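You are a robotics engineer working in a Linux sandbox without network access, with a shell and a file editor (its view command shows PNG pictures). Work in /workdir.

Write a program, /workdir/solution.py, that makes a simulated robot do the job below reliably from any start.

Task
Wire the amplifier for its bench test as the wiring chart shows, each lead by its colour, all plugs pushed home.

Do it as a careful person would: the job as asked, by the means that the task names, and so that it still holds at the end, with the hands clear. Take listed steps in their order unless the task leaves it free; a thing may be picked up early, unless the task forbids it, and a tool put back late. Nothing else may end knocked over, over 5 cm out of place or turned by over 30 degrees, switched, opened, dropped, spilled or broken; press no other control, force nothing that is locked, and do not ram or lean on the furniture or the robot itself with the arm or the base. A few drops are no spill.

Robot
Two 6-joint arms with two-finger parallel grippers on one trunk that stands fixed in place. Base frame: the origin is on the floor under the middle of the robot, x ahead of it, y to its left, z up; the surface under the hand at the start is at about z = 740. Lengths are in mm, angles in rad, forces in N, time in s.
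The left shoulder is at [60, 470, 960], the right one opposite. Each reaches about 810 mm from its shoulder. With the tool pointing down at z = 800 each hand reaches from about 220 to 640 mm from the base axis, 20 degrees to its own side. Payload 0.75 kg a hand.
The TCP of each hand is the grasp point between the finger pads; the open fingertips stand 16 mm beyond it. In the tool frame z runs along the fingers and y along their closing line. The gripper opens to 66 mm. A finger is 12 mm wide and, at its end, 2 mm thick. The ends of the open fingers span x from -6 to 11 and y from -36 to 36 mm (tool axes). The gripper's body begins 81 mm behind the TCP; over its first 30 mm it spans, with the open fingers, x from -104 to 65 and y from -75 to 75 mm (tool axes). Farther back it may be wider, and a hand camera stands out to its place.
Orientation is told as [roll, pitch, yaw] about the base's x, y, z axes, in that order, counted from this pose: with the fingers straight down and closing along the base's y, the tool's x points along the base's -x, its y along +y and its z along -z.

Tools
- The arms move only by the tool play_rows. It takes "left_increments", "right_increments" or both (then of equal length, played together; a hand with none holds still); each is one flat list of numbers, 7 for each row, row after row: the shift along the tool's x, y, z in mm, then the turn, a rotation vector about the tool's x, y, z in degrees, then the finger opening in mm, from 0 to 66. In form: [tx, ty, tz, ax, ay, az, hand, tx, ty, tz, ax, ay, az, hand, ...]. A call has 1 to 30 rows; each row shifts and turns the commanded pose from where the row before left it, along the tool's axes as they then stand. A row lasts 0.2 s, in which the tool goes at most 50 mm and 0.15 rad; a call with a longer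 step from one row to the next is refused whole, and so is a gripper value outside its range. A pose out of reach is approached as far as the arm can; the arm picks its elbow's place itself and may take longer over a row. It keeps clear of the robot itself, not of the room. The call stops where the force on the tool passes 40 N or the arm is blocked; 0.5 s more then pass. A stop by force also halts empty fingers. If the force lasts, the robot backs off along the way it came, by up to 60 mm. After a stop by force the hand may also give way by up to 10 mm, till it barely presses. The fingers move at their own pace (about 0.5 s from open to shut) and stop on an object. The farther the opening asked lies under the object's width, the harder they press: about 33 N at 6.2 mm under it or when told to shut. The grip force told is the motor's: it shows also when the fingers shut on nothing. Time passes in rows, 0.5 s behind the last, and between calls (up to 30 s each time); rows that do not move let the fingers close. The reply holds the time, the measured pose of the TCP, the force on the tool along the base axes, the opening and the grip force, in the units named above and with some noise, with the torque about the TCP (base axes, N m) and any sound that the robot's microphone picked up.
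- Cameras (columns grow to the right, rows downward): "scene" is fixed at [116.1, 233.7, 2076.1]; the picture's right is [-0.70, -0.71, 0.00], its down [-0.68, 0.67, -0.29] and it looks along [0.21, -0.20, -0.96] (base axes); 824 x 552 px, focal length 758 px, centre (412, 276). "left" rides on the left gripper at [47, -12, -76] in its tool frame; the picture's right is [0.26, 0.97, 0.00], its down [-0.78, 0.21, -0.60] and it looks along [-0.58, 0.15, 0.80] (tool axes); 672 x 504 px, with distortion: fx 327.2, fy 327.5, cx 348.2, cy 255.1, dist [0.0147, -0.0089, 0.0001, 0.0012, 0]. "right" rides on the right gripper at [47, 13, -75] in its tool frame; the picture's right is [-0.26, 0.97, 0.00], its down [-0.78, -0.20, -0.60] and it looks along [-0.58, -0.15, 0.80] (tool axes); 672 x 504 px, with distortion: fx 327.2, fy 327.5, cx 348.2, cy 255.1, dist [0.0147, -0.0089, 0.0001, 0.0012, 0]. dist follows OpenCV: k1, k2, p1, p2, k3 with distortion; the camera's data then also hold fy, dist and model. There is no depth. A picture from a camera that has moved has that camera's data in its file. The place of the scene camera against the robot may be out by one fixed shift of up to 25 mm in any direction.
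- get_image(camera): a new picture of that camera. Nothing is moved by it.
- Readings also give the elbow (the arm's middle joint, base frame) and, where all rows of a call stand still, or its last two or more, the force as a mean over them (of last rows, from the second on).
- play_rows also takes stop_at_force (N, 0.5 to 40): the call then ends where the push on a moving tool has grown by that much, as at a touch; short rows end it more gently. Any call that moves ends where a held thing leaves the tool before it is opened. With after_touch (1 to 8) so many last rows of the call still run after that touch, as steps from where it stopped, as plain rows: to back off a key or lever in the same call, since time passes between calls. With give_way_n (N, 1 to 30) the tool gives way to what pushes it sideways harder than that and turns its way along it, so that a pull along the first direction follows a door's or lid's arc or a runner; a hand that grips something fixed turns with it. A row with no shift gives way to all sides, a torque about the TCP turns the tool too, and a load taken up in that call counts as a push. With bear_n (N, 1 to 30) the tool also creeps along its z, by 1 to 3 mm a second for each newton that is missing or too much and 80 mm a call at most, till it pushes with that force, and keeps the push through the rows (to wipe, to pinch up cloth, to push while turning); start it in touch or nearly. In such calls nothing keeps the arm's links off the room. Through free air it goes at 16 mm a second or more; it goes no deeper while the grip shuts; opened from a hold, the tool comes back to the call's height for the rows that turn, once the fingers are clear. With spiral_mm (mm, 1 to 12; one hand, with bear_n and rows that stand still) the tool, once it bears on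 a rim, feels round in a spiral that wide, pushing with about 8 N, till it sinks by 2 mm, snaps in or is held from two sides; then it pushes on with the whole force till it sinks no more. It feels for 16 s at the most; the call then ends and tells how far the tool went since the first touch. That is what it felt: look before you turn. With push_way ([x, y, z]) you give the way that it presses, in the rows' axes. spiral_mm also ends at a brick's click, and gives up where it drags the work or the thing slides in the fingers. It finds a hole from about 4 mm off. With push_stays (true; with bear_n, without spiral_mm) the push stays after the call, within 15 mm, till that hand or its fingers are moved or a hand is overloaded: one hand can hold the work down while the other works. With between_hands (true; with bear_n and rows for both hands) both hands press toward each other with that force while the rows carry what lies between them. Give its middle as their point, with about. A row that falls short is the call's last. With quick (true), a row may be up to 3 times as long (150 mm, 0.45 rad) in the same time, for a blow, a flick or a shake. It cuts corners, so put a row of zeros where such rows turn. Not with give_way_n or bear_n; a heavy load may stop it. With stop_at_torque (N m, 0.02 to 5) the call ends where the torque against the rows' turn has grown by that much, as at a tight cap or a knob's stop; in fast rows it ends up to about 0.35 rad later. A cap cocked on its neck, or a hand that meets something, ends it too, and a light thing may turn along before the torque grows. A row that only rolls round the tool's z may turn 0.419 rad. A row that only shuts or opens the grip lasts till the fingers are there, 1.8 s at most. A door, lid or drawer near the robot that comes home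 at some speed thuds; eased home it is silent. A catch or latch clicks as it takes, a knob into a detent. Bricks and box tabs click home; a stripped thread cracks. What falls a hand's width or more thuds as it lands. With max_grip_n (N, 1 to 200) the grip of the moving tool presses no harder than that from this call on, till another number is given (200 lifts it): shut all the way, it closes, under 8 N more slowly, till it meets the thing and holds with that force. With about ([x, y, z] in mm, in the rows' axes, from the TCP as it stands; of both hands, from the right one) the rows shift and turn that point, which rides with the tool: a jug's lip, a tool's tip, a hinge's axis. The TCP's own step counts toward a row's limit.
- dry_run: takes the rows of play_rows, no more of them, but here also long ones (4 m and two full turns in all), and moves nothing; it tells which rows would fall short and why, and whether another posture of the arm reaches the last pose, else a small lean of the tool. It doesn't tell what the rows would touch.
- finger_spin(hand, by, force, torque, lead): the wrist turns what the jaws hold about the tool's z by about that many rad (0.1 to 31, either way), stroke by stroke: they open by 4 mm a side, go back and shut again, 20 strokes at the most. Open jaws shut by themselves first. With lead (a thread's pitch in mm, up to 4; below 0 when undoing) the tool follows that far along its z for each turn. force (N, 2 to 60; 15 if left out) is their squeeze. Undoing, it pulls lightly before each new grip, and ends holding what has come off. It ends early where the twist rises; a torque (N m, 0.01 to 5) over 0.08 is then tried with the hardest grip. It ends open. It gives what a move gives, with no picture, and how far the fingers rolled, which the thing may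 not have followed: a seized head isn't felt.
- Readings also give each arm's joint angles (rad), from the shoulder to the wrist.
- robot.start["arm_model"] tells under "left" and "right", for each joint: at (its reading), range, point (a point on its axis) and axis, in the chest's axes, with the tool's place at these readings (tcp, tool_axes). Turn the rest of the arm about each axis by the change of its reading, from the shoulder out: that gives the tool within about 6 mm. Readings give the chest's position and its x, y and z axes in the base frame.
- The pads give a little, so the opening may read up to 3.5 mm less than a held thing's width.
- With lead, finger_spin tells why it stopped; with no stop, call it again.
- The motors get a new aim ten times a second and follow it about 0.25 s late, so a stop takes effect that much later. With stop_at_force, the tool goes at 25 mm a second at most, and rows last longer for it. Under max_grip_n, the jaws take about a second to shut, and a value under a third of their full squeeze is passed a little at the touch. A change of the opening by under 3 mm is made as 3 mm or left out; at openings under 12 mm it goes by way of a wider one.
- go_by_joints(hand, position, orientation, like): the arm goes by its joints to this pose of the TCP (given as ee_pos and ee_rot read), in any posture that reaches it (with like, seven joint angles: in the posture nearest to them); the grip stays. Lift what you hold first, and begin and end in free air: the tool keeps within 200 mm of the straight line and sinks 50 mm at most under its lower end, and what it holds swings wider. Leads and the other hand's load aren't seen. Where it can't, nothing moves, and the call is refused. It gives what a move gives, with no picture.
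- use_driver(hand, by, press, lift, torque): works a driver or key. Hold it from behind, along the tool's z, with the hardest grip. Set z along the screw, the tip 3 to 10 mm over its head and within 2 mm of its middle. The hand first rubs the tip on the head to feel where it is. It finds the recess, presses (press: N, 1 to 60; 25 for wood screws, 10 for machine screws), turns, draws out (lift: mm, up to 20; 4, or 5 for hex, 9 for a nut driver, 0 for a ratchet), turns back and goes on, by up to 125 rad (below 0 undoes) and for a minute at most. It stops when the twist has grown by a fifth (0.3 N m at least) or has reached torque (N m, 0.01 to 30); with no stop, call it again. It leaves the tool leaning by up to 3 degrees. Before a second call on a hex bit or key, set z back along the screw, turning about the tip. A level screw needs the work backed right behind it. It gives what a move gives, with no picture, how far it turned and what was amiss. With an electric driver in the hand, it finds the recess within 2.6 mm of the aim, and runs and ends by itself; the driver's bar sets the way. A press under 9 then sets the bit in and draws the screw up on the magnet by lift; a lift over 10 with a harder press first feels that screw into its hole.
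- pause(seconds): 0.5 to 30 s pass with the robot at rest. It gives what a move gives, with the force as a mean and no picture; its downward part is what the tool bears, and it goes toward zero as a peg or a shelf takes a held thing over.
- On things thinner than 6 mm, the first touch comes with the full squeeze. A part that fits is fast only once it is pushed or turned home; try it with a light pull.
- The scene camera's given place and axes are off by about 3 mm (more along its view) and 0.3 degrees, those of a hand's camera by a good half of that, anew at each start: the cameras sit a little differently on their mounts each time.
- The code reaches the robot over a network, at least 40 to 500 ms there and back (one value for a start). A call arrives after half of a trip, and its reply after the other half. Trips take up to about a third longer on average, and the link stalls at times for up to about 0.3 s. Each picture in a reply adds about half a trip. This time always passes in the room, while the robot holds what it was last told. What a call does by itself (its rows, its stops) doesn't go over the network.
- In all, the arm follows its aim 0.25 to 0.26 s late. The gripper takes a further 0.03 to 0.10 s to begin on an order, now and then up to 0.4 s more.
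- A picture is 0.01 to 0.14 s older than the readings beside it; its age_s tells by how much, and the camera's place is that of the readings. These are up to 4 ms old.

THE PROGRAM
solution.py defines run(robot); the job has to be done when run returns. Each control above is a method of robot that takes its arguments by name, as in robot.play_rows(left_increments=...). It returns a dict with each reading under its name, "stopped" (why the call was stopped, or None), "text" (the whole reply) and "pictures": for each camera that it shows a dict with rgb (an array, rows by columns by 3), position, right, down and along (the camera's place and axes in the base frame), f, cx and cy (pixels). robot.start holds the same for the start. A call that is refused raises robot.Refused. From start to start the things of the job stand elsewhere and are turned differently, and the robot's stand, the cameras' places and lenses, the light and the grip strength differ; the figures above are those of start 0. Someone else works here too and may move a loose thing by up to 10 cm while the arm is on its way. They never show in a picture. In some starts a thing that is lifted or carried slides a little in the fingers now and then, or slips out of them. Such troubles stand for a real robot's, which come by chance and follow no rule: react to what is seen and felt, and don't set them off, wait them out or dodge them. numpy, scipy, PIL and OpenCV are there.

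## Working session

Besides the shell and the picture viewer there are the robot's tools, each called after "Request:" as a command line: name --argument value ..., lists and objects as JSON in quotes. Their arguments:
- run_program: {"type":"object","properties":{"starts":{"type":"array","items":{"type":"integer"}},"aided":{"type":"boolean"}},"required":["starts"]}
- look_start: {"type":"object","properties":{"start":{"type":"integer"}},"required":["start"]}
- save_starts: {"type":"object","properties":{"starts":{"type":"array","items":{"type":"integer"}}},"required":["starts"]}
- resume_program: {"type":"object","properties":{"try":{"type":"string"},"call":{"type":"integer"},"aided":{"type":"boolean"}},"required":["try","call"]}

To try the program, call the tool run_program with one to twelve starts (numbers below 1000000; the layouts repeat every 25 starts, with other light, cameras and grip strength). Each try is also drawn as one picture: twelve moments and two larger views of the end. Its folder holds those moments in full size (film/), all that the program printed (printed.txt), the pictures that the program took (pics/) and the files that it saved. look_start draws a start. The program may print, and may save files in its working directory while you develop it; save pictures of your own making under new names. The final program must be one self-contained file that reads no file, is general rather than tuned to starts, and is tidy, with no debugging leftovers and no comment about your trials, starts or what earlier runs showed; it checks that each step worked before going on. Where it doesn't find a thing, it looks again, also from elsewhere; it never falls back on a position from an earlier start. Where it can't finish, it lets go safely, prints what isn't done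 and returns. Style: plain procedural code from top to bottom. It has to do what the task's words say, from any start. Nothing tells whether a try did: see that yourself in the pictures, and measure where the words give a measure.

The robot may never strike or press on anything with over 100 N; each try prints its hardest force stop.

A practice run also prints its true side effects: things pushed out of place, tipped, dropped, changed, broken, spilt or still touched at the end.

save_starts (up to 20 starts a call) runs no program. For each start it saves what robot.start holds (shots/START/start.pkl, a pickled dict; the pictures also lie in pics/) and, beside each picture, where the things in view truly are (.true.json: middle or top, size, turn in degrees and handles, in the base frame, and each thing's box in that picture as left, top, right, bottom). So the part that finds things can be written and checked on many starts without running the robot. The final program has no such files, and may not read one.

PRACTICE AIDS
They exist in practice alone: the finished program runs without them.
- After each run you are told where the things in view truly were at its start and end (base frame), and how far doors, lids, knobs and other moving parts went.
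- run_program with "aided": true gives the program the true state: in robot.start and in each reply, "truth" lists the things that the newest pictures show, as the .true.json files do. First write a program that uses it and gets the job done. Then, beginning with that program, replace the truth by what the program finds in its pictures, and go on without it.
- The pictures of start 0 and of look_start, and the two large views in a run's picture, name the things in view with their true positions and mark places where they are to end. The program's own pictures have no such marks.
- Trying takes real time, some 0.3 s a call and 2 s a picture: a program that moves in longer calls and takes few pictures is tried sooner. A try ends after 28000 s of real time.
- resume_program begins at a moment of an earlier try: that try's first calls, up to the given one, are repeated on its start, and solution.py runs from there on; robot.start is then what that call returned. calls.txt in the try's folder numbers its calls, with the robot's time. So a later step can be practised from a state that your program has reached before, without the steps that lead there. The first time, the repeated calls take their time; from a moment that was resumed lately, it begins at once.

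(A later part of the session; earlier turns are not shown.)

```bash
cd /workdir && cat src/c_plug.py; cat dev/m1.py; cat dev/e7.py
```

```text
# ---------------------------------------------------------------- plugs

def plug_parts(colour):
    """Body, boot, first stretch of cord and pin, each as the points of a convex part."""
    half, squareness, pin, radius, _ = PLUGS[colour]
    angles = np.linspace(0, 2 * np.pi, 32, endpoint=False)
    circle = np.c_[np.cos(angles), np.sin(angles)]
    square = circle / (abs(circle) ** squareness).sum(1, keepdims=True) ** (1 / squareness)

    def part(section, *rings):
        return np.vstack([np.c_[np.full(len(section), x), r * section] for x, r in rings])

    return [part(square, (0, half - 0.5), (-0.5, half), (0.5 - BODY, half), (-BODY, half - 0.5)),
            part(circle, (-BODY, 4.15), (-BODY - BOOT, 2.72)),
            part(circle, (-BODY - BOOT, 2.3), (-BODY - BOOT - 8, 2.6)),
            part(circle, (0, radius), (pin - radius, radius), (pin, 0.4 * radius))]


def plug_shape(T, colour):
    return [place(T, part) for part in plug_parts(colour)]


def middle(T):
    return place(T, [-BODY / 2, 0, 0])


def tint(view, colour):
    """How strongly each pixel shows the colour, and whether it does."""
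    rgb = view["rgb"].astype(np.float32)
    table = rgb[::4, ::4][abs(view["grey"][::4, ::4] / view["light"] - 1) < 0.15]
    r, g, b = np.moveaxis(rgb * (view["light"] / np.median(table, 0)).astype(np.float32), -1, 0)
    top, bottom = np.maximum(np.maximum(r, g), b), np.minimum(np.minimum(r, g), b)
    if colour == "black":
        return -view["grey"], (top < 0.55 * view["light"]) & (top - bottom < 12 + 0.2 * top)
    strength = {"red": r - np.maximum(g, b), "green": g - np.maximum(r, b),
                "blue": b - np.maximum(r, g), "yellow": np.minimum(r, g) - b}[colour]
    return np.maximum(strength, 0), strength > 8 + 0.18 * top


def outline(view, T, colour):
    """Points of the plug on its outline in the picture, and the outline's normals."""
    parts = plug_parts(colour)
    pixels = [project(view, place(T, part)).astype(np.float32) for part in parts]
    hulls = [cv2.convexHull(p, returnPoints=False)[:, 0] for p in pixels]
    points, normals = [], []
    for i in (0, 1):
        loop = np.r_[hulls[i], hulls[i][0]]
        sides = np.diff(pixels[i][loop], axis=0)
        lengths = np.linalg.norm(sides, axis=1) + 1e-6
        run = np.r_[0, np.cumsum(lengths)]
        stations = np.arange(0, run[-1], max(1.5, run[-1] / 160))
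        spots = np.transpose([np.interp(stations, run, c) for c in np.c_[parts[i][loop], pixels[i][loop]].T])
        others = [pixels[j][hulls[j]] for j in range(4) if j != i]
        free = [all(cv2.pointPolygonTest(o, tuple(s[3:]), True) < -1 for o in others) for s in spots]
        points.append(spots[free, :3])
        normals.append((sides[:, ::-1] * [1, -1] / lengths[:, None])[np.searchsorted(run, stations, "right") - 1][free])
    return np.vstack(points), np.vstack(normals)


def find_edges(image, pixels, normals, reach):
    """Where along each normal the image falls most steeply, and by how much."""
    steps = np.arange(-reach - 2.5, reach + 2.6, 0.25)
    profiles = sample(image, pixels[:, None] + normals[:, None] * steps[:, None], np.nan)
    kernel = -np.arange(-10, 11) * np.exp(-(np.arange(-10, 11) / 3.6) ** 2 / 2)
    falls = cv2.filter2D(np.nan_to_num(profiles), -1, kernel[None] / kernel[:10].sum())[:, 10:-10]
    steps = steps[10:-10]
    best = np.argmax(falls * (1 - 0.3 * (steps / reach) ** 2), 1).clip(2, len(steps) - 3)
    around = [falls[np.arange(len(best)), best + k] for k in (-2, 0, 2)]
    found = (around[1] >= np.maximum(around[0], around[2])) & np.isfinite(profiles).all(1)
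    return steps[best] + 0.5 * peak(*around), np.maximum(around[1], 0) * found


def fit_plug(view, colour, expected, doubt, reach):
    """Fit a plug's pose to its outline, starting within reach (mm) of where it is expected.

    The doubts are in mm and degrees, along and about the plug's axes, at its middle.
    Gives the pose, and the share of the outline that agrees with it.
    """
    strength, coloured = tint(view, colour)
    doubt = np.r_[doubt[:3], np.radians(doubt[3:])]
    scale = view["arm"]["lens"][0] / np.linalg.norm(middle(expected) - view["camera"][:3, 3])

    def posed(x):
        return expected @ shift(-BODY / 2, 0, 0) @ twist(x * doubt) @ shift(BODY / 2, 0, 0)

    x = np.zeros(6)
    for span in np.maximum(reach * scale * np.array([1, 0.7, 0.45, 0.25, 0.1, 0, 0]), 2.0):
        points, normals = outline(view, posed(x), colour)
        pixels = project(view, place(posed(x), points))
        offsets, falls = find_edges(strength, pixels, normals, span)
        edges = pixels + normals * offsets[:, None]
        clear = sample(view["blind"], edges + normals, 1.0) < 0.5
        usable = clear & (sample(coloured, edges - 2 * normals) > 0.3) & (falls > 0)
        if usable.sum() < 15:
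            return expected, 0.0
        weights = np.clip(falls / np.percentile(falls[usable], 60), 0, 1) ** 2 * usable
        for _ in range(3):
            off, *nudged = [((project(view, place(posed(x + d), points)) - edges) * normals).sum(1)
                            for d in np.vstack([np.zeros(6), np.eye(6) / 100])]
            slopes = (np.array(nudged) - off).T * 100
            trust = weights / (1 + (off / (span / 3)) ** 2) / (span / 3) ** 2
            x -= np.linalg.solve(slopes.T * trust @ slopes + np.eye(6), slopes.T * trust @ off + x)
    return posed(x), ((abs(off) < 1) & (weights > 0.2)).sum() / max(clear.sum(), 0.6 * len(clear))


def table_level(job):
    return job["rig"][2] - SOCKET_HEIGHT


def top_view(job, view, level):
    """The pixels at which a picture shows each square mm of the table, and which of these it does show."""
    x, y = np.mgrid[MAP_CORNER[0]:MAP_CORNER[0] + MAP_SIZE[0], MAP_CORNER[1]:MAP_CORNER[1] + MAP_SIZE[1]]
    ground = np.stack([x, y, np.full(x.shape, level)], -1)
    pixels = project(view, ground)
    distance = np.linalg.norm(ground - view["camera"][:3, 3], axis=-1)
    hidden = view["blind"].copy()
    for socket, colour in job["plugged"].items():
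        hidden |= grow(silhouette(view, plug_shape(socket_frame(job, socket), colour)), 4)
    seen = (sample(hidden, pixels, 1.0) < 0.5) & (place(inverse(rig_frame(job["rig"])), ground)[..., 0] < -3)
    return pixels, seen & (distance < min(480, 2.4 * (view["camera"][2, 3] - level)))


def socket_frame(job, socket):
    return rig_frame(job["rig"]) @ shift(0, SOCKETS[socket][0], 0)


def guess_plug(view, colour, cover, spot):
    """The pose near a spot whose shadow from the camera best fits a square piece of the colour map."""
    eye, size, best = view["camera"][:3, 3], 44, (0.0, None)
    for yaw in np.radians(np.arange(0, 360, 15)):
        T = shift(*spot) @ turn(2, yaw) @ shift(BODY / 2, 0, 0)
        shadows = []
        for part in plug_shape(T, colour)[:3]:
            flat = eye + (part - eye) * ((spot[2] - eye[2]) / (part[:, 2:] - eye[2]))
            corners = cv2.convexHull((((flat - spot)[:, 1::-1] + size) * 8).astype(np.int32))
            shadows.append(cv2.fillConvexPoly(np.zeros((2 * size + 1,) * 2, np.uint8), corners, 1, 8, 3) > 0)
        body, whole = shadows[0], np.any(shadows, 0)
        tail, rim = whole & ~body, grow(body | shadows[1], 3) & ~grow(shadows[2], 3) & ~whole
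        pattern = 0.75 * body / body.sum() + 0.25 * tail / max(tail.sum(), 1) - rim / rim.sum()
        scores = cv2.matchTemplate(cover, pattern.astype(np.float32), cv2.TM_CCORR)
        where = np.array(np.unravel_index(scores.argmax(), scores.shape)) - len(scores) // 2
        if scores.max() > best[0]:
            best = scores.max(), shift(*where, 0) @ T
    return best


def find_plugs(job, view, colour):
    """The loose plugs of a colour that a picture shows, the clearest first."""
    level = table_level(job) + PLUGS[colour][0]
    pixels, seen = top_view(job, view, level)
    cover = np.where(seen, sample(tint(view, colour)[1], pixels), 0.4).astype(np.float32)
    thickness = cv2.distanceTransform((cover > 0.5).astype(np.uint8), cv2.DIST_L2, 5)
    thickness[grow(thickness > 16, 16)] = 0
    cover, found = np.pad(cover, 60, constant_values=0.4), []
    for _ in range(14):
        row, column = np.unravel_index(thickness.argmax(), thickness.shape)
        if thickness[row, column] < 4.5:
            break
        cv2.circle(thickness, (int(column), int(row)), 13, 0, -1)
        spot = np.array([MAP_CORNER[0] + row, MAP_CORNER[1] + column, level])
        score, T = guess_plug(view, colour, cover[row:row + 121, column:column + 121], spot)
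        if score < 0.5:
            continue
        T, agreement = fit_plug(view, colour, T, (5, 5, 2.5, 4, 2, 12), 3.0)
        job.setdefault("dbg", []).append((colour, T, score, agreement))  # DEV
        if agreement > 0.6 and abs(middle(T)[2] - level) < 12:
            found.append((agreement + score, T))
            for part in plug_shape(T, colour)[:2]:
                corners = (part[:, 1::-1] - MAP_CORNER[::-1]).astype(np.int32)
                cv2.fillConvexPoly(thickness, cv2.convexHull(corners), 0)
    plugs = []
    for _, T in sorted(found, key=lambda entry: -entry[0]):
        if all(np.linalg.norm(middle(T) - middle(other)) > 11 for other in plugs):
            plugs.append(T)
    return plugs


import numpy as np, pickle, time, cv2
from scipy.spatial.transform import Rotation
np.set_printoptions(precision=2,suppress=True,linewidth=220)
DOWN = np.diag([-1.0, 1.0, -1.0])
JOINTS = [0, 1, 3, 4, 5, 6]
STIFFNESS = np.array([190, 330, 385, 70, 140, 20.0]) * 1000
LOG=[]
def turn(v): return cv2.Rodrigues(np.asarray(v, float))[0]
def turn_vector(R): return Rotation.from_matrix(R).as_rotvec()
def pose(R, p):
    T = np.eye(4); T[:3, :3], T[:3, 3] = R, p
    return T
def inverse(T): return pose(T[:3, :3].T, -T[:3, :3].T @ T[:3, 3])
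def hand_pose(p,tilt,yaw,roll=0):
    return pose(turn([0,0,np.radians(yaw)])@turn([np.radians(roll),0,0])@turn([0,-np.radians(tilt),0])@DOWN,p)
def difference(A,B): return np.r_[A[:3,3]-B[:3,3],turn_vector(A[:3,:3]@B[:3,:3].T)]
def chain(arm,q):
    T=np.eye(4);axes=[];points=[]
    for axis,point,angle in zip(arm['axes'],arm['points'],q-arm['at']):
        axes.append(T[:3,:3]@axis);points.append(T[:3,:3]@point+T[:3,3])
        R=turn(axis*angle);T=T@pose(R,point-R@point)
    return T@arm['tool'],np.array(axes),np.array(points)
def forward(arm,q): return chain(arm,q)[0]
def jacobian(arm,q):
    T,axes,points=chain(arm,q)
    return np.vstack([np.cross(axes,T[:3,3]-points).T,axes.T])
def solve(arm,T,q):
    q=np.array(q,float)
    for i in range(40):
        d=np.linalg.solve(jacobian(arm,q),difference(T,forward(arm,q)));q+=d/max(1,np.abs(d).max()/.2)
        if np.abs(d).max()<1e-6:break
    return q
def read_pose(r,h): return pose(Rotation.from_euler('xyz',r[h+'_ee_rot']).as_matrix()@DOWN,r[h+'_ee_pos'])
def make_arm(robot,h):
    st=robot.start;m=st['arm_model'][h];c=np.array(st['chest position']);ax=np.array(m['axis'])[JOINTS]
    arm=dict(name=h,robot=robot,at=np.array(m['at'])[JOINTS],points=np.array(m['point'])[JOINTS]+c,axes=ax/np.linalg.norm(ax,axis=1)[:,None],
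      range=np.array(m['range'])[JOINTS],
      tool=pose(Rotation.from_matrix(np.array(m['tool_axes']).T).as_matrix(),np.array(m['tcp'])+c),off=np.zeros(6),gap=66.,load=np.zeros(6),
      up=np.array([3,-4,1,2,3,2])*1e-3,down=np.array([-3,-35,-15,-2,-3,-2])*1e-3)
    note(arm,st);arm['aim']=read_pose(st,h);arm['qa']=arm['q'].copy();return arm
def note(arm,r,tag=''):
    h=arm['name'];arm['r']=r;qp=arm.get('q');arm['q']=solve(arm,read_pose(r,h),np.array(r[h+'_joint angles'])[JOINTS])
    if qp is not None:
        arm['qa']=solve(arm,arm['aim'],arm['q']);T=true_pose(arm)
        extra=[l for l in r['text'].split('\n') if not l.startswith(('left_','right_','clock','chest')) and 'joints allow' not in l]
        print(f"{tag} t={r['clock']:.1f} p={T[:3,3]} q={arm['q']} lag={np.round((arm['qa']-arm['q'])*1e3,1)} F={r[h+'_contact_force']} gap={r[h+'_finger_gap']}",r['stopped'] or '',extra or '',file=OUT)
        LOG.append(dict(tag=tag,hand=h,r=r,q=arm['q'].copy(),qa=arm['qa'].copy(),qp=qp))
OUT=None
def true_pose(arm): return forward(arm,arm['q']+arm['off'])
def play(arm,poses,gap=None,hold=0,tag='',**kw):
    arm['gap']=arm['gap'] if gap is None else gap
    rows=[]
    for T in poses+[poses[-1]]*hold:
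        d=inverse(arm['aim'])@T;rows.append([*d[:3,3],*np.degrees(turn_vector(d[:3,:3])),arm['gap']]);arm['aim']=T
    for i in range(0,len(rows),30):
        r=arm['robot'].play_rows(**{arm['name']+'_increments':[float(x) for w in rows[i:i+30] for x in w]},**kw)
    note(arm,r,tag);return r
def sync(arm,q):
    T=forward(arm,q);r=arm['robot'].go_by_joints(hand=arm['name'],position=T[:3,3].tolist(),orientation=Rotation.from_matrix(T[:3,:3]@DOWN).as_euler('xyz').tolist())
    arm['aim']=T;note(arm,r,'sync')
def joints_for(arm,T): return solve(arm,T,arm['q']+arm['off'])-arm['off']
def drive(arm,path,gap=None,tag='',hold=1):
    last=arm['q'];lead=arm['qa']-arm['q'];way=np.zeros(6);aims=[]
    for q in path:
        way=np.where(np.abs(q-last)>3e-4,np.sign(q-last),way);last=q
        aims.append(forward(arm,q+np.where(way>0,arm['up'],np.where(way<0,arm['down'],lead))))
    r=play(arm,aims,gap=gap,hold=hold,tag=tag);lag=arm['qa']-arm['q'];g=np.array([.5,.8,.7,.3,.3,.3])
    arm['up']+=(way>0)*g*(lag-arm['up']);arm['down']+=(way<0)*g*(lag-arm['down'])
    LOG[-1]['way']=way;LOG[-1]['want']=path[-1]
    return r
def line(arm,goal,step=25):
    A=true_pose(arm);d=difference(goal,A);n=int(np.ceil(max(np.linalg.norm(d[:3])/step,np.linalg.norm(d[3:])/(step/280))))
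    q=arm['q']+arm['off'];path=[]
    for s in np.arange(1,n+1)/n:
        q=solve(arm,pose(turn(d[3:]*s)@A[:3,:3],A[:3,3]+d[:3]*s),q);path.append(q-arm['off'])
    return path
def move(arm,goal,step=25,**kw):
    r=drive(arm,line(arm,goal,step),**kw);print('    err',difference(true_pose(arm),goal)*[1,1,1,57.3,57.3,57.3],file=OUT);return r
def snap(arm,tag='',other=None):
    r=arm['robot'].get_image(camera=arm['name']);LOG.append(dict(tag=tag,cam=arm['name'],r=r,last=arm['r'],q=arm['q'].copy(),other=None if other is None else other['q'].copy()));return r
def save(): pickle.dump(LOG,open('log.pkl','wb'))
STIFF=np.array([190,330,385,70,140,20.])
def step(arm,q,F=0,way=None,tag='',n=1,hold=1):
    dq=q-arm['q']
    if F and -2e-3<dq[1]<4e-4: dq[1]=4e-4
    lag=arm['qa']-arm['q']
    J=jacobian(arm,arm['q']);load=(J[:3].T@way)*F/1000/STIFF if F else np.zeros(6)
    was=lag-arm.get('load',0)
    new=np.where(dq>3e-4,arm['lp'],np.where(dq<-3e-4,arm['lm'],was))
    qp=arm['q'].copy();arm['load']=load
    r=joint_move(arm,q+new+load,n=n,hold=hold,tag=tag)
    return r,arm['q']-qp,dq
def learn(arm,moved,dq,g=np.array([.5,.8,.7,.3,.3,.3])):
    lag=arm['qa']-arm['q']-arm['load']
    arm['lp']+=np.where(dq>3e-4,g*(lag-arm['lp']),0);arm['lm']+=np.where(dq<-3e-4,g*(lag-arm['lm']),0)
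def run(robot):
    L=restore(robot,'006_start1')
    L['lp']=np.array([2,-4,2,2,2,2])*1e-3;L['lm']=np.array([-2,-46,-15,-2,-2,-2])*1e-3
    G=[e for e in pickle.load(open('/workdir/runs/007_start1/log.pkl','rb')) if e['tag']=='x-27'][0]
    T=forward(L,G['q']+L['off']);S=np.array([550.7,160.9,783.7])
    tip=(inverse(T)@np.r_[S+[-1.5,1.1,-2.4],1])[:3];print(tip)
    way=np.array([1,0,0.]);R0=hand_pose([0,0,0],31,.3)[:3,:3]
    def err(): return (true_pose(L)@np.r_[tip,1])[:3]-S
    def aim(x):
        R=true_pose(L)[:3,:3];R=turn(turn_vector(R0@R.T)*.5)@R
        return joints_for(L,pose(R,S+way*x-R@tip))
    for x in (-16,-16,-14,-11,-9,-7,-5.5,-4,-3,-2,-1):
        r,m,dq=step(L,aim(x),tag=f'x{x}');learn(L,m,dq);print('      tip',err(),L['lp']*1e3,L['lm']*1e3)
    snap(L)
    F=0
    for i in range(26):
        x0=err()[0]
        r,m,dq=step(L,aim(x0+1.2),F,way,tag=f'F{F}');e=err();print('      tip',e)
        if e[0]-x0<.6: F+=2.5
        if i%3==2: snap(L)
        if F>32 or r['stopped']: break
    snap(L)
    for f in (F*.5,0): step(L,aim(err()[0]+.5),f,way,tag='relax',n=2);print('      tip',err())
    play(L,[L['aim']],gap=30,hold=3,tag='open');snap(L)
    save()
```

```bash
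cd /workdir && cat dev/e8.py dev/t1.py dev/t2.py dev/draw.py dev/t4.py dev/e6.py; tail -40 runs/010_start1/printed.txt | cut -c1-260; ls runs/011_start1 runs/011_start1/pics | head -60
```

```text
def run(robot):
    L=make_arm(robot,'left');R=make_arm(robot,'right')
    L['off']=np.radians([-1.61,-.575,-.14,4.06,1.99,.41]);R['off']=np.radians([-0.3,-.9,0.5,1.73,-0.49,-2.1])
    for a in (L,R): sync(a,a['q'])
    move(L,hand_pose([330,150,1075],5,-80),tag='up');move(L,hand_pose([330,150,1075],5,-80),tag='up')
    move(R,hand_pose([320,-120,950],60,70),tag='r')
    H=hand_pose([330,150,880],90,90)
    for spin,gaps in ((0,(66,26,12)),(45,(26,)),(90,(66,26,12)),(135,(26,)),(180,(26,)),(225,(26,)),(270,(26,12)),(140,())):
        T=H@pose(turn([0,0,np.radians(spin)]),[0,0,0]);move(R,T,tag=f'spin{spin}')
        for g in gaps:
            move(R,T,gap=g,hold=3,tag='g');snap(L,f'grip {spin} {g}',R)
    move(R,H);move(R,hand_pose([320,-200,950],30,70),tag='r',gap=40)
    for name,arm,c,yaw in (('green',R,[456,-218,747],90),('black',R,[342,-210,746],71),('yellow',L,[333,-42,746],-62)):
        if name=='yellow': move(R,hand_pose([300,-400,950],20,20))
        for tilt,dy,h,fw in ((10,0,90,30),(0,0,35,32),(0,-40,35,32),(0,-80,35,32),(15,-80,35,20),(25,0,30,0)):
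            y=np.radians(yaw+(dy if arm is R else -dy));p=np.array(c)+[np.cos(y)*fw,np.sin(y)*fw,h]
            if name=="green" and dy==-80: p[0]-=20;tilt+=10
            if name=="yellow": tilt=max(tilt,12)
            T=hand_pose(p,tilt,np.degrees(y));move(arm,T,gap=40,tag=name);move(arm,T,tag=name);snap(arm,name)
        move(arm,hand_pose(np.array(c)+[-30,0,130],15,yaw))
    save()
import sys
exec(open('src/a_head.py').read()+open('src/b_see.py').read());TRACE=sys.stdout
def mkjob(n):
    st=pickle.load(open(f'shots/{n}/start.pkl','rb'));d,m=draw_panel()
    return dict(arms={s:new_arm(st,s) for s in('left','right')},rig=RIG_GUESS.copy(),drawing=d,marks=m,plugged={},sightings=dict(left=[],right=[]))
if __name__=='__main__':
    job=mkjob(1);cv2.imwrite('v/a.png',np.vstack(np.hsplit(job['drawing'],2)).astype(np.uint8))
    G=pickle.load(open('runs/005_start1/log.pkl','rb'));E=[e for e in G if e.get('cam') in('left','right')]
    for e in E:
        s=e['cam'];a=job['arms'][s];T=read_tool(e['last'],s);a['q']=posture(a,T);a['gap']=e['last'][s+'_finger_gap'];t=time.time()
        v=new_view(a,e['r']['pictures'][s]['rgb']);print(s,e['tag'],T[:3,3],np.degrees(Rotation.from_matrix((T@lean(0))[:3,:3]).as_euler('xyz')),np.abs(forward(a,a['q'])-T).max().round(3),end='')
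        n=len(job['sightings'][s]);ok=register(job,v,(12,8,4) if n<3 else (4,),n==0);print('      %.1fs'%(time.time()-t))
    pickle.dump(job,open('dev/job1.pkl','wb'))
import sys,json
exec(open('src/a_head.py').read()+open('src/b_see.py').read()+open('src/c_plug.py').read()+open('dev/draw.py').read());TRACE=sys.stdout
ims=[];t0=time.time()
for n in range(25):
    st=pickle.load(open(f'shots/{n}/start.pkl','rb'));job=dict(rig=np.array([570,-110,778,0.]),plugged={})
    for s in('left','right'):
        a=new_arm(st,s);v=new_view(a,st['pictures'][s]['rgb']);im=v['rgb'].copy();job['dbg']=[]
        F=[(c,T) for c in WIRING for T in find_plugs(job,v,c)]
        for c,T,sc,ag in job['dbg']:
            if ag<=.6: overlay(v,T,c,im,(0,255,255))
        for c,T in F: overlay(v,T,c,im)
        cv2.drawContours(im,cv2.findContours(v['blind'].astype(np.uint8),cv2.RETR_LIST,cv2.CHAIN_APPROX_NONE)[0],-1,(255,128,0),1)
        print(n,s,int(v['light']),' '.join(f'{c[:3]}:{sc:.2f}/{ag:.2f}/{middle(T)[2]-746.4:.0f}' for c,T,sc,ag in job['dbg']));ims.append(label(im[::-1,::-1],f'{n} {s}'))
print(time.time()-t0)
for k in range(3): sheet(ims[k*16:k*16+16],4,.75,f'v/a{k}.png')
def overlay(v,T,colour,im=None,col=(255,0,255)):
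    im=v['rgb'].copy() if im is None else im
    for part in plug_shape(T,colour): cv2.polylines(im,[cv2.convexHull((project(v,part)*16).astype(np.int32))],True,col,1,cv2.LINE_AA,4)
    return im
def zoom(v,T,colour,w=200,sc=2.4,blind=True):
    U=[project(v,x) for x in plug_shape(T,colour)];c=(np.vstack(U).min(0)+np.vstack(U).max(0))/2;o=c-w/2;M=np.array([[sc,0,-o[0]*sc],[0,sc,-o[1]*sc]]);S=(int(w*sc),int(w*sc))
    im=cv2.warpAffine(v['rgb'],M,S,flags=cv2.INTER_CUBIC)
    if blind: cv2.drawContours(im,cv2.findContours(cv2.warpAffine(v['blind'].astype(np.uint8),M,S),cv2.RETR_LIST,cv2.CHAIN_APPROX_NONE)[0],-1,(0,255,255),1)
    for u in U: cv2.polylines(im,[cv2.convexHull(((u-o)*sc*16).astype(np.int32))],True,(255,0,255),1,cv2.LINE_AA,4)
    return np.ascontiguousarray(im[::-1,::-1])
def sheet(ims,cols,sc=1,out='v/a.png'):
    ims=[cv2.resize(i,None,fx=sc,fy=sc,interpolation=cv2.INTER_AREA) for i in ims];ims+=[ims[0]*0]*(-len(ims)%cols)
    cv2.imwrite(out,np.vstack([np.hstack(ims[i:i+cols]) for i in range(0,len(ims),cols)])[...,::-1])
def label(im,t):
    im=np.ascontiguousarray(im);cv2.putText(im,t,(4,18),0,.6,(0,0,0),3);cv2.putText(im,t,(4,18),0,.6,(255,255,0),1);return im
import sys,json
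exec(open('src/a_head.py').read()+open('src/b_see.py').read()+open('src/c_plug.py').read()+open('dev/draw.py').read());TRACE=sys.stdout
R=dict(left=[],right=[]);ims=[]
for n in range(25):
    st=pickle.load(open(f'shots/{n}/start.pkl','rb'))
    for s in('left','right'):
        a=new_arm(st,s);v=new_view(a,st['pictures'][s]['rgb']);t=find_fingertips(v)
        for c,p in t:
            im=cv2.warpAffine(v['rgb'],np.array([[3,0,60-3*p[0]],[0,3,60-3*p[1]]]),(120,120));cv2.circle(im,(60,60),2,(255,0,0),-1);ims.append(im)
        if len(t)==2:
            P,U=map(np.array,zip(*t));f=least_squares(lambda x:(to_pixels(a,place(inverse(a['mount']@shift(*x)),P))-U).ravel(),np.zeros(3))
            R[s].append(np.r_[f.x,(a['mount']@shift(*f.x))[:3,3],f.fun])
np.set_printoptions(precision=2)
for s in R: print(s,len(R[s]));print(np.array(R[s])[:8]);print(np.median(R[s],0),np.std(R[s],0))
sheet(ims,14)
STIFF=np.array([190,330,385,70,140,20.])
def step(arm,q,F=0,way=None,tag='',n=1,hold=1):
    dq=q-arm['q'];lag=arm['qa']-arm['q']
    J=jacobian(arm,arm['q']);load=(J[:3].T@way)*F/1000/STIFF if F else np.zeros(6)
    was=lag-arm.get('load',0)
    new=np.where(dq>3e-4,arm['lp'],np.where(dq<-3e-4,arm['lm'],was))
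    qp=arm['q'].copy();arm['load']=load
    r=joint_move(arm,q+new+load,n=n,hold=hold,tag=tag)
    return r,arm['q']-qp,dq
def learn(arm,moved,dq,g=np.array([.5,.8,.7,.3,.3,.3])):
    lag=arm['qa']-arm['q']-arm['load']
    arm['lp']+=np.where(dq>3e-4,g*(lag-arm['lp']),0);arm['lm']+=np.where(dq<-3e-4,g*(lag-arm['lm']),0)
def run(robot):
    L=restore(robot,'006_start1')
    L['lp']=np.array([2,-4,2,2,2,2])*1e-3;L['lm']=np.array([-2,-46,-15,-2,-2,-2])*1e-3
    G=[e for e in pickle.load(open('/workdir/runs/007_start1/log.pkl','rb')) if e['tag']=='x-27'][0]
    T=forward(L,G['q']+L['off']);S=np.array([550.7,160.9,783.7])
    tip=(inverse(T)@np.r_[S+[-1.5,1.1,-2.4],1])[:3];print(tip)
    way=np.array([1,0,0.]);R0=hand_pose([0,0,0],25.3,.3)[:3,:3]
    def err(): return (true_pose(L)@np.r_[tip,1])[:3]-S
    def aim(x):
        R=true_pose(L)[:3,:3];R=turn(turn_vector(R0@R.T)*.5)@R
        return joints_for(L,pose(R,S+way*x-R@tip))
    for x in (-14,-11,-9,-7,-5.5,-4,-3,-2,-1):
        r,m,dq=step(L,aim(x),tag=f'x{x}');learn(L,m,dq);print('      tip',err(),L['lp']*1e3,L['lm']*1e3)
    snap(L)
    F=0
    for i in range(26):
        x0=err()[0]
        r,m,dq=step(L,aim(x0+1.2),F,way,tag=f'F{F}');e=err();print('      tip',e)
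        if e[0]-x0<.6: F+=2.5
        if i%3==2: snap(L)
        if F>32 or r['stopped']: break
    snap(L)
    play(L,[L['aim']],gap=30,hold=3,tag='open');snap(L)
    save()
      tip [-0.63 -0.78 -0.37]
F2.5 t=111.5 p=[522.06 160.38 792.16] rot=[  0.06 -31.02   0.46] dq=[ -3.2   7.7 -11.7   0.1   8.7  -5.8] lag=[ -4.4 -10.4  -8.7  -1.2  -0.3  -1.8] F=[-8.6, 6.1, 2.5] gap=11.8 gf=33.3  
      tip [ 2.03  0.58 -1.28]
F2.5 t=112.6 p=[522.76 160.22 792.25] rot=[  0.06 -31.13   0.58] dq=[ 0.1  1.6 -2.8 -3.   1.3  3.9] lag=[ -6.8  -5.3 -19.5   6.5   6.2 -14.9] F=[-10.5, 7.3, 3.0] gap=11.8 gf=33.0  
      tip [ 2.75  0.48 -1.13]
F2.5 t=113.8 p=[523.12 160.16 792.24] rot=[  0.06 -31.     0.56] dq=[-1.   1.  -3.   6.1  1.6 -6.8] lag=[ -6.4  -4.7 -19.2  -0.4   5.3  -7.4] F=[-11.2, 8.3, 3.7] gap=11.8 gf=32.8  
      tip [ 3.08  0.41 -1.2 ]
F5.0 t=114.9 p=[523.81 160.36 792.34] rot=[  0.15 -30.76   0.37] dq=[ -2.3   1.4  -5.1  11.5   3.3 -15.6] lag=[ -9.1  -6.4 -17.8 -11.5   2.3   4.2] F=[-12.4, 6.5, 2.6] gap=11.8 gf=33.6  
      tip [ 3.74  0.55 -1.24]
F5.0 t=116.0 p=[524.2  160.25 792.23] rot=[  0.15 -30.75   0.43] dq=[-0.2  1.3 -2.3  0.8  1.1 -0.4] lag=[-10.4  -6.3 -19.6  -5.7   3.2  -4.6] F=[-14.0, 8.2, 3.9] gap=11.8 gf=32.7  
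      tip [ 4.12  0.47 -1.35]
F7.5 t=117.3 p=[526.85 160.27 792.51] rot=[  0.24 -30.86   0.43] dq=[ -2.7   5.1 -10.6   1.9   3.9  -5.7] lag=[-12.4 -11.4 -12.6  -9.7  -1.4   0.1] F=[-12.6, 5.8, 2.8] gap=11.8 gf=32.8  
      tip [ 6.79  0.52 -1.01]
F7.5 t=118.3 p=[527.98 160.31 792.32] rot=[  0.12 -30.97   0.55] dq=[-1.4  2.  -2.4 -1.9 -2.   2. ] lag=[-14.1  -7.8 -21.   -4.1  -3.7  -9.4] F=[-15.1, 6.2, 5.2] gap=11.8 gf=33.0  
      tip [ 7.94  0.58 -1.15]
F7.5 t=119.4 p=[528.22 160.2  792.3 ] rot=[  0.34 -30.97   0.55] dq=[ 1.1  2.1 -4.2 -0.9  5.8  0.9] lag=[-16.6  -7.8 -20.5  -2.7  -1.8 -11.6] F=[-16.8, 7.8, 4.6] gap=11.8 gf=33.1  
      tip [ 8.18  0.57 -1.16]
F10.0 t=120.7 p=[529.39 159.85 792.19] rot=[  0.23 -30.64   0.8 ] dq=[ -2.3   4.1 -10.2  15.5   6.  -13.2] lag=[-18.2 -11.5 -14.5 -21.6 -13.6   1.6] F=[-17.8, 5.1, 5.9] gap=11.8 gf=33.3  
      tip [ 9.28  0.3  -1.45]
F10.0 t=121.8 p=[529.5  159.77 792.29] rot=[  0.12 -30.69   1.02] dq=[ 0.3  0.1 -0.2 -1.6  0.1  4.9] lag=[-20.5 -50.  -14.4 -20.  -10.3 -12.3] F=[-12.4, 2.2, -4.8] gap=11.8 gf=32.8  
      tip [ 9.4   0.3  -1.33]
F12.5 t=122.8 p=[530.36 160.07 792.29] rot=[  0.12 -30.94   1.04] dq=[-0.6  0.7  0.4 -7.9 -2.6  6.7] lag=[-24.2 -10.3 -16.7  -6.9  -8.6 -16.6] F=[-8.1, -0.1, 3.6] gap=11.8 gf=33.2  
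      tip [10.3  0.6 -1.2]
F12.5 t=124.1 p=[533.33 160.27 792.29] rot=[  0.08 -31.24   0.84] dq=[-3.8  4.2 -6.2 -4.  -4.4 -3.7] lag=[-21.  -12.9 -19.7  -5.7  -4.7 -11.1] F=[-18.5, 9.1, 2.4] gap=11.8 gf=32.7  ['heard: snap']
      tip [13.33  0.68 -1.03]
F12.5 t=125.2 p=[533.39 160.32 792.19] rot=[  0.19 -31.12   0.66] dq=[-0.6  0.6 -1.7  4.4  1.6 -7.1] lag=[-24.3  -8.  -27.6  -8.5   1.2 -11.4] F=[-19.6, 6.9, 4.2] gap=11.8 gf=32.7  
      tip [13.37  0.68 -1.2 ]
F15.0 t=126.2 p=[533.5  160.4  792.29] rot=[  0.23 -30.81   0.41] dq=[ -2.    0.1  -2.9  12.8   1.9 -17. ] lag=[-26.9  -8.9 -27.4 -22.   -0.7   1.8] F=[-24.9, 10.9, 4.4] gap=11.8 gf=33.1  
      tip [13.44  0.64 -1.26]
F17.5 t=127.5 p=[533.61 160.49 792.39] rot=[  0.28 -30.57   0.33] dq=[ -1.2   0.6  -3.4   9.7   3.5 -11.2] lag=[-31.  -10.4 -27.3 -28.3  -5.3   4.3] F=[-29.0, 10.3, 6.8] gap=11.8 gf=33.0  
      tip [13.5   0.71 -1.29]
F20.0 t=128.6 p=[533.93 160.41 792.08] rot=[  0.28 -30.38   0.48] dq=[-0.6  2.4 -5.1  6.9  4.4 -4.8] lag=[-35.2 -13.4 -25.9 -36.  -16.    8.8] F=[-35.2, 13.4, 8.5] gap=11.8 gf=33.0  
      tip [13.79  0.72 -1.7 ]
F22.5 t=129.7 p=[533.82 160.11 791.78] rot=[  0.24 -30.37   0.76] dq=[ 1.1  1.6 -1.9 -1.   2.5  5.9] lag=[-41.1 -14.8 -28.8 -34.2 -16.9  -2.5] F=[-3.1, 2.4, 3.2] gap=11.8 gf=33.1 stopped in row 2 (left hand): the force on the tool passed its limit at 40 N (the
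      tip [13.67  0.55 -2.01]
relax t=131.5 p=[530.62 160.25 791.99] rot=[  0.47 -30.16   0.25] dq=[ 3.1 -7.  11.7  1.2 -1.4 -4.5] lag=[-27.1 -46.3 -14.8 -25.1 -11.3   7.5] F=[17.8, -9.3, -9.3] gap=11.8 gf=33.1  ['stops so far: 1, the hardest at 40 N']
      tip [10.44  0.51 -1.9 ]
relax t=132.8 p=[507.16 147.14 787.67] rot=[  0.53 -28.59  -0.71] dq=[ 44.  -13.6  34.3  17.5   7.1  16. ] lag=[-39.  -34.6 -27.9 -30.2 -16.2  -4.7] F=[6.6, -7.1, -5.3] gap=11.8 gf=33.0  ['heard: pop', 'stops so far: 1, the hardest at 40 N']
      tip [-13.3  -13.09  -7.05]
open t=134.4 p=[506.64 146.89 787.68] rot=[  0.53 -28.47  -0.83] dq=[ 0.3 -0.6  0.4  4.1  0.1 -5. ] lag=[-39.3 -34.  -28.3 -34.3 -16.3   0.3] F=[6.4, -7.0, -4.8] gap=29.8 gf=0.1  ['stops so far: 1, the hardest at 40 N']
runs/011_start1:
calls.txt
film
film.png
log.pkl
pics
printed.txt
solution.py

runs/011_start1/pics:
000_left.json
000_left.png
000_right.json
000_right.png
000_scene.json
000_scene.png
010_left.json
010_left.png
013_left.json
013_left.png
015_left.json
015_left.png
019_left.json
019_left.png
022_left.json
022_left.png
025_left.json
025_left.png
027_left.json
027_left.png
031_left.json
031_left.png
034_left.json
034_left.png
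038_left.json
038_left.png
042_left.json
042_left.png
044_left.json
044_left.png
053_right.json
053_right.png
056_right.json
056_right.png
060_right.json
060_right.png
064_right.json
064_right.png
067_right.json
067_right.png
071_right.json
071_right.png
076_right.json
076_right.png
079_right.json
079_right.png
083_right.json
083_right.png
086_right.json
086_right.png
```

View /workdir/start0/pics/000_scene.png

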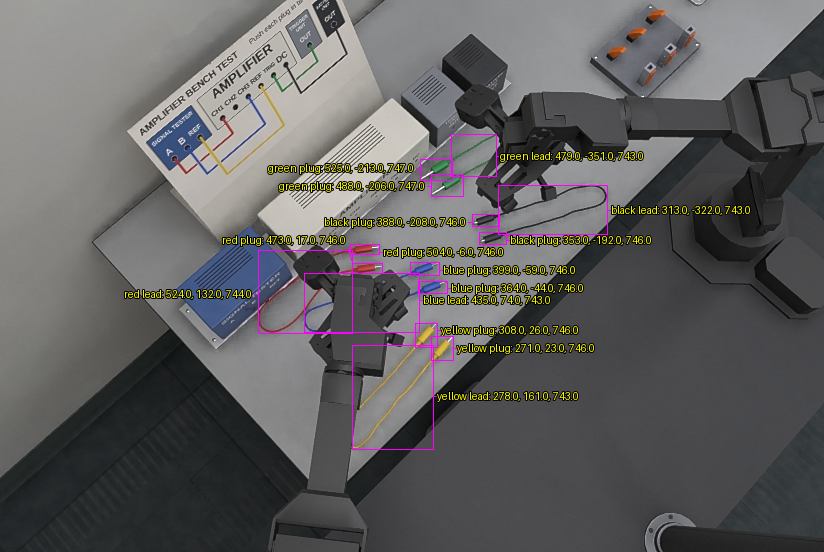

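```bash
cd /workdir && python3 -c "
import pickle,json
G=pickle.load(open('runs/011_start1/log.pkl','rb'))
e=[e for e in G if 'hand' in e][3];print(list(e['r'].keys()));print(e['r']['text'])
G=pickle.load(open('runs/010_start1/log.pkl','rb'))
for e in G:
  if 'hand' in e and (e['r']['stopped'] or 'heard' in e['r']['text']): print(e['r']['stopped']);print([l for l in e['r']['text'].split('\n') if not l.startswith(('left_','right_'))], [k for k in e['r'] if not k.startswith(('left_','right_'))])
"; ls shots/1 shots/1/pics; python3 -c "
import json
t=json.load(open('/workdir/shots/1/pics/000_scene.true.json'))
for x in (t if isinstance(t,list) else t.get('things',t)): print(x)
" | cut -c1-250; cat st_.py; cat dev/fake.py; tail -12 runs/011_start1/printed.txt | cut -c1-400
```

```text
['stopped', 'text', 'clock', 'left_ee_pos', 'left_ee_rot', 'left_contact_force', 'left_ft_torque', 'left_finger_gap', 'left_grip_force', 'left_joint angles', 'left_elbow', 'right_ee_pos', 'right_ee_rot', 'right_contact_force', 'right_ft_torque', 'right_finger_gap', 'right_grip_force', 'right_joint angles', 'right_elbow', "left joints allow a turn about the tool's z of", 'chest position', 'chest axes', 'pictures']
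clock: 6.8
left_ee_pos: [336.0, 145.8, 1070.9]
left_ee_rot: [0.07, -0.068, -1.431]
left_contact_force: [5.8, -7.5, 2.8]
left_ft_torque: [-0.02, 0.05, 0.01]
left_finger_gap: 65.9
left_grip_force: 0.0
left_joint angles: [0.876, 0.164, 0.0, 1.328, -0.023, 1.555, -0.553]
left_elbow: [129.0, 386.9, 1246.1]
right_ee_pos: [356.0, -220.4, 1043.2]
right_ee_rot: [-0.016, 0.012, 0.002]
right_contact_force: [-1.3, 0.0, 1.0]
right_ft_torque: [0.04, 0.01, -0.02]
right_finger_gap: 65.9
right_grip_force: 0.0
right_joint angles: [0.702, 0.106, 0.0, 1.494, -0.003, 1.56, 0.7]
right_elbow: [130.0, -411.0, 1252.1]
left joints allow a turn about the tool's z of: [2.443, -3.491]
chest position: [-0.1, -0.0, 960.0]
chest axes: [[1.0, 0.0, 0.0], [0.0, 1.0, 0.0], [0.0, 0.0, 1.0]]
None
['clock: 124.1', "left joints allow a turn about the tool's z of: [4.189, -1.745]", 'chest position: [-0.3, -0.0, 960.0]', 'chest axes: [[1.0, 0.0, 0.0002], [0.0, 1.0, 0.0], [-0.0002, 0.0, 1.0]]', 'heard: snap'] ['stopped', 'text', 'clock', "left joints allow a turn about the tool's z of", 'chest position', 'chest axes', 'heard', 'pictures']
stopped in row 2 (left hand): the force on the tool passed its limit at 40 N (the readings are from after the stop); the commanded pose is now the measured one
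['clock: 129.7', "left joints allow a turn about the tool's z of: [4.189, -1.92]", 'chest position: [-0.1, 0.0, 959.9]', 'chest axes: [[1.0, 0.0, 0.0002], [0.0, 1.0, 0.0], [-0.0002, 0.0, 1.0]]', 'stops so far: 1, the hardest at 40 N', 'stopped in row 2 (left hand): the force on the tool passed its limit at 40 N (the readings are from after the stop); the commanded pose is now the measured one'] ['stopped', 'text', 'clock', "left joints allow a turn about the tool's z of", 'chest position', 'chest axes', 'stops so far', 'stopped in row 2 (left hand)', 'pictures']
None
['clock: 132.8', "left joints allow a turn about the tool's z of: [4.189, -1.92]", 'chest position: [-0.1, 0.1, 960.1]', 'chest axes: [[1.0, 0.0, 0.0], [0.0, 1.0, 0.0], [0.0, 0.0, 1.0]]', 'heard: pop', 'stops so far: 1, the hardest at 40 N'] ['stopped', 'text', 'clock', "left joints allow a turn about the tool's z of", 'chest position', 'chest axes', 'heard', 'stops so far', 'pictures']
shots/1:
pics
start.pkl

shots/1/pics:
000_left.json
000_left.png
000_left.true.json
000_right.json
000_right.png
000_right.true.json
000_scene.json
000_scene.png
000_scene.true.json
{'name': 'red lead', 'centre': [481.0, 22.0, 743.0], 'corners': [[491.0, -72.0, 746.0], [527.0, -84.0, 746.0], [467.0, 114.0, 745.0], [443.0, 105.0, 744.0]], 'top_z': 747.0, 'box': [304, 235, 364, 317]}
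{'name': 'red plug', 'centre': [519.0, -109.0, 746.0], 'size': [13.0, 13.0, 56.0], 'yaw': -8.0, 'tilt': 90, 'foot_top_z': [740.0, 753.0], 'box': [359, 227, 384, 237]}
{'name': 'red plug', 'centre': [483.0, -97.0, 746.0], 'size': [13.0, 13.0, 56.0], 'yaw': 153.0, 'tilt': 90, 'foot_top_z': [740.0, 753.0], 'box': [364, 244, 389, 254]}
{'name': 'blue lead', 'centre': [447.0, 132.0, 743.0], 'corners': [[427.0, 22.0, 746.0], [465.0, 21.0, 746.0], [465.0, 230.0, 742.0], [435.0, 231.0, 742.0]], 'top_z': 747.0, 'box': [252, 287, 345, 356]}
{'name': 'blue plug', 'centre': [465.0, -5.0, 746.0], 'size': [13.0, 13.0, 56.0], 'yaw': 82.0, 'tilt': 90, 'foot_top_z': [740.0, 753.0], 'box': [334, 272, 357, 288]}
{'name': 'blue plug', 'centre': [427.0, -4.0, 746.0], 'size': [13.0, 13.0, 56.0], 'yaw': 9.0, 'tilt': 90, 'foot_top_z': [740.0, 753.0], 'box': [344, 287, 367, 303]}
{'name': 'yellow lead', 'centre': [253.0, 71.0, 742.0], 'corners': [[287.0, -37.0, 746.0], [321.0, -19.0, 746.0], [223.0, 162.0, 742.0], [194.0, 149.0, 741.0]], 'top_z': 747.0, 'box': [343, 332, 406, 432]}
{'name': 'yellow plug', 'centre': [333.0, -42.0, 746.0], 'size': [13.0, 13.0, 56.0], 'yaw': -161.0, 'tilt': 90, 'foot_top_z': [740.0, 753.0], 'box': [388, 308, 402, 333]}
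{'name': 'yellow plug', 'centre': [299.0, -60.0, 746.0], 'size': [13.0, 13.0, 56.0], 'yaw': -161.0, 'tilt': 90, 'foot_top_z': [740.0, 753.0], 'box': [404, 317, 418, 341]}
{'name': 'green lead', 'centre': [482.0, -362.0, 743.0], 'corners': [[470.0, -460.0, 742.0], [498.0, -458.0, 742.0], [496.0, -250.0, 747.0], [458.0, -252.0, 747.0]], 'top_z': 747.0, 'box': [432, 183, 461, 218]}
{'name': 'green plug', 'centre': [494.0, -216.0, 747.0], 'size': [15.0, 15.0, 72.0], 'yaw': 9.0, 'tilt': 90, 'foot_top_z': [740.0, 755.0], 'box': [406, 203, 433, 224]}
{'name': 'green plug', 'centre': [456.0, -218.0, 747.0], 'size': [15.0, 15.0, 72.0], 'yaw': 176.0, 'tilt': 90, 'foot_top_z': [740.0, 755.0], 'box': [417, 218, 444, 238]}
{'name': 'black lead', 'centre': [281.0, -332.0, 743.0], 'corners': [[261.0, -427.0, 742.0], [334.0, -233.0, 746.0], [298.0, -221.0, 746.0], [235.0, -419.0, 742.0]], 'top_z': 747.0, 'box': [469, 243, 567, 286]}
{'name': 'black plug', 'centre': [342.0, -210.0, 746.0], 'size': [13.0, 13.0, 52.0], 'yaw': -9.0, 'tilt': 90, 'foot_top_z': [740.0, 753.0], 'box': [446, 267, 470, 277]}
{'name': 'black plug', 'centre': [306.0, -198.0, 746.0], 'size': [13.0, 13.0, 52.0], 'yaw': 151.0, 'tilt': 90, 'foot_top_z': [740.0, 753.0], 'box': [452, 284, 475, 293]}
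{'name': 'wiring chart', 'centre': [760.0, -176.0, 891.0], 'size': [420.0, 163.0, 302.0], 'yaw': -87.0, 'tilt': 0, 'foot_top_z': [740.0, 1042.0], 'box': [190, 0, 432, 203]}
import json,pickle,numpy as np
for s in range(25):
    th={}
    for c in ['scene','left','right']:
        for t in json.load(open(f'shots/{s}/pics/000_{c}.true.json'))['things']:
            th[(t['name'],tuple(t['centre']))]=t
    st=pickle.load(open(f'shots/{s}/start.pkl','rb'))
    print(s,' '.join(f"{k[0].split()[0][:3]}{tuple(int(x) for x in k[1])}".replace(' ','') for k in sorted(th) if 'plug' in k[0]), set(k[0] for k in th if 'plug' not in k[0] and 'lead' not in k[0]) or '')
    print('    ',st['left_ee_pos'],st['right_ee_pos'],st['chest position'],st['arm_model']['left']['point'][1],np.round(st['pictures']['scene']['position']),st['pictures']['scene']['f'],st['pictures']['scene']['rgb'].shape,st['pictures']['left']['f'],st['pictures']['left']['rgb'].shape)
import pickle,sys,numpy as np
src=open('solution.py').read();exec(src)
class Fake:
    def __init__(s,n):
        s.start=pickle.load(open(f'shots/{n}/start.pkl','rb'));s.r=dict(s.start);s.r['text']='';s.r['stopped']=None;s.T={h:read_pose(s.r,h) for h in ('left','right')}
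        s.A={h:make_arm(s,h) for h in s.T}
    def put(s,h):
        s.r=dict(s.r);a=s.A[h];a['q']=solve(a,s.T[h],a['q']);assert np.abs(difference(forward(a,a['q']),s.T[h])).max()<.01,'reach'
        if ((a['q']<a['range'][:,0])|(a['q']>a['range'][:,1])).any():print('RANGE',a['q'])
        s.r[h+'_ee_pos']=s.T[h][:3,3];s.r[h+'_ee_rot']=Rotation.from_matrix(s.T[h][:3,:3]@DOWN).as_euler('xyz');s.r[h+'_joint angles']=np.insert(a['q'],2,0)
    def play_rows(s,**k):
        for h in s.T:
            for w in np.reshape(k.get(h+'_increments',[]),(-1,7)):
                assert np.linalg.norm(w[:3])<50 and np.linalg.norm(w[3:6])<8.59,w
                s.T[h]=s.T[h]@pose(turn(np.radians(w[3:6])),w[:3]);s.put(h)
        return s.r
    def go_by_joints(s,hand,position,orientation,**k):
        s.T[hand]=pose(Rotation.from_euler('xyz',orientation).as_matrix()@DOWN,position);s.put(hand);return s.r
    def get_image(s,camera): return s.start
def save():pass
run(Fake(int(sys.argv[1])))
yellow t=133.1 p=[363.8  -33.21 781.29] q=[ 1.13  1.06  0.79 -0.29  1.23  1.47] lag=[ -3.5  -8.1 -10.4  -0.1  -7.4  -3. ] F=[-4.6, 8.9, 3.2] gap=40.0  
    err [ 0.37 -1.09  0.29 -0.2  -0.13  0.05]
yellow t=134.4 p=[350.85 -36.22 777.6 ] q=[ 1.16  1.05  0.83 -0.34  1.22  1.52] lag=[  3.9 -48.5  -6.1  -9.   -3.4   5.4] F=[9.9, -20.0, -4.9] gap=40.0  
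    err [-1.17 -0.4  -3.4  -0.11  0.48 -0.15]
yellow t=135.4 p=[351.37 -36.21 780.49] q=[ 1.16  1.05  0.83 -0.34  1.22  1.52] lag=[  2.5 -46.7  -9.5  -3.5   7.2   3.2] F=[7.6, -17.5, -5.3] gap=40.0  
    err [-0.65 -0.39 -0.51 -0.08  0.01 -0.18]
yellow t=139.8 p=[334.58 -44.09 775.84] q=[ 1.11  0.79  1.41 -0.07  0.47 -0.01] lag=[ -3.  -52.5   2.6   3.6  -4.   -5.5] F=[5.7, -13.1, -6.1] gap=40.0  
    err [ 1.58 -2.09 -0.16 -0.28 -0.19  0.12]
yellow t=140.8 p=[333.44 -42.45 776.67] q=[ 1.11  0.79  1.42 -0.07  0.48 -0.01] lag=[ -2.8 -51.7   3.7   2.    0.9  -5.9] F=[5.6, -12.0, -6.6] gap=40.0  
    err [ 0.44 -0.45  0.67 -0.02  0.05  0.16]
 t=142.9 p=[302.93 -41.67 876.36] q=[ 1.16  0.66  1.24 -0.09  0.96  0.05] lag=[  2.2 -48.5 -16.6  -0.    7.5   0.3] F=[0.9, 0.4, -5.5] gap=40.0  
    err [-0.07  0.33  0.36 -0.07 -0.18  0.01]
```

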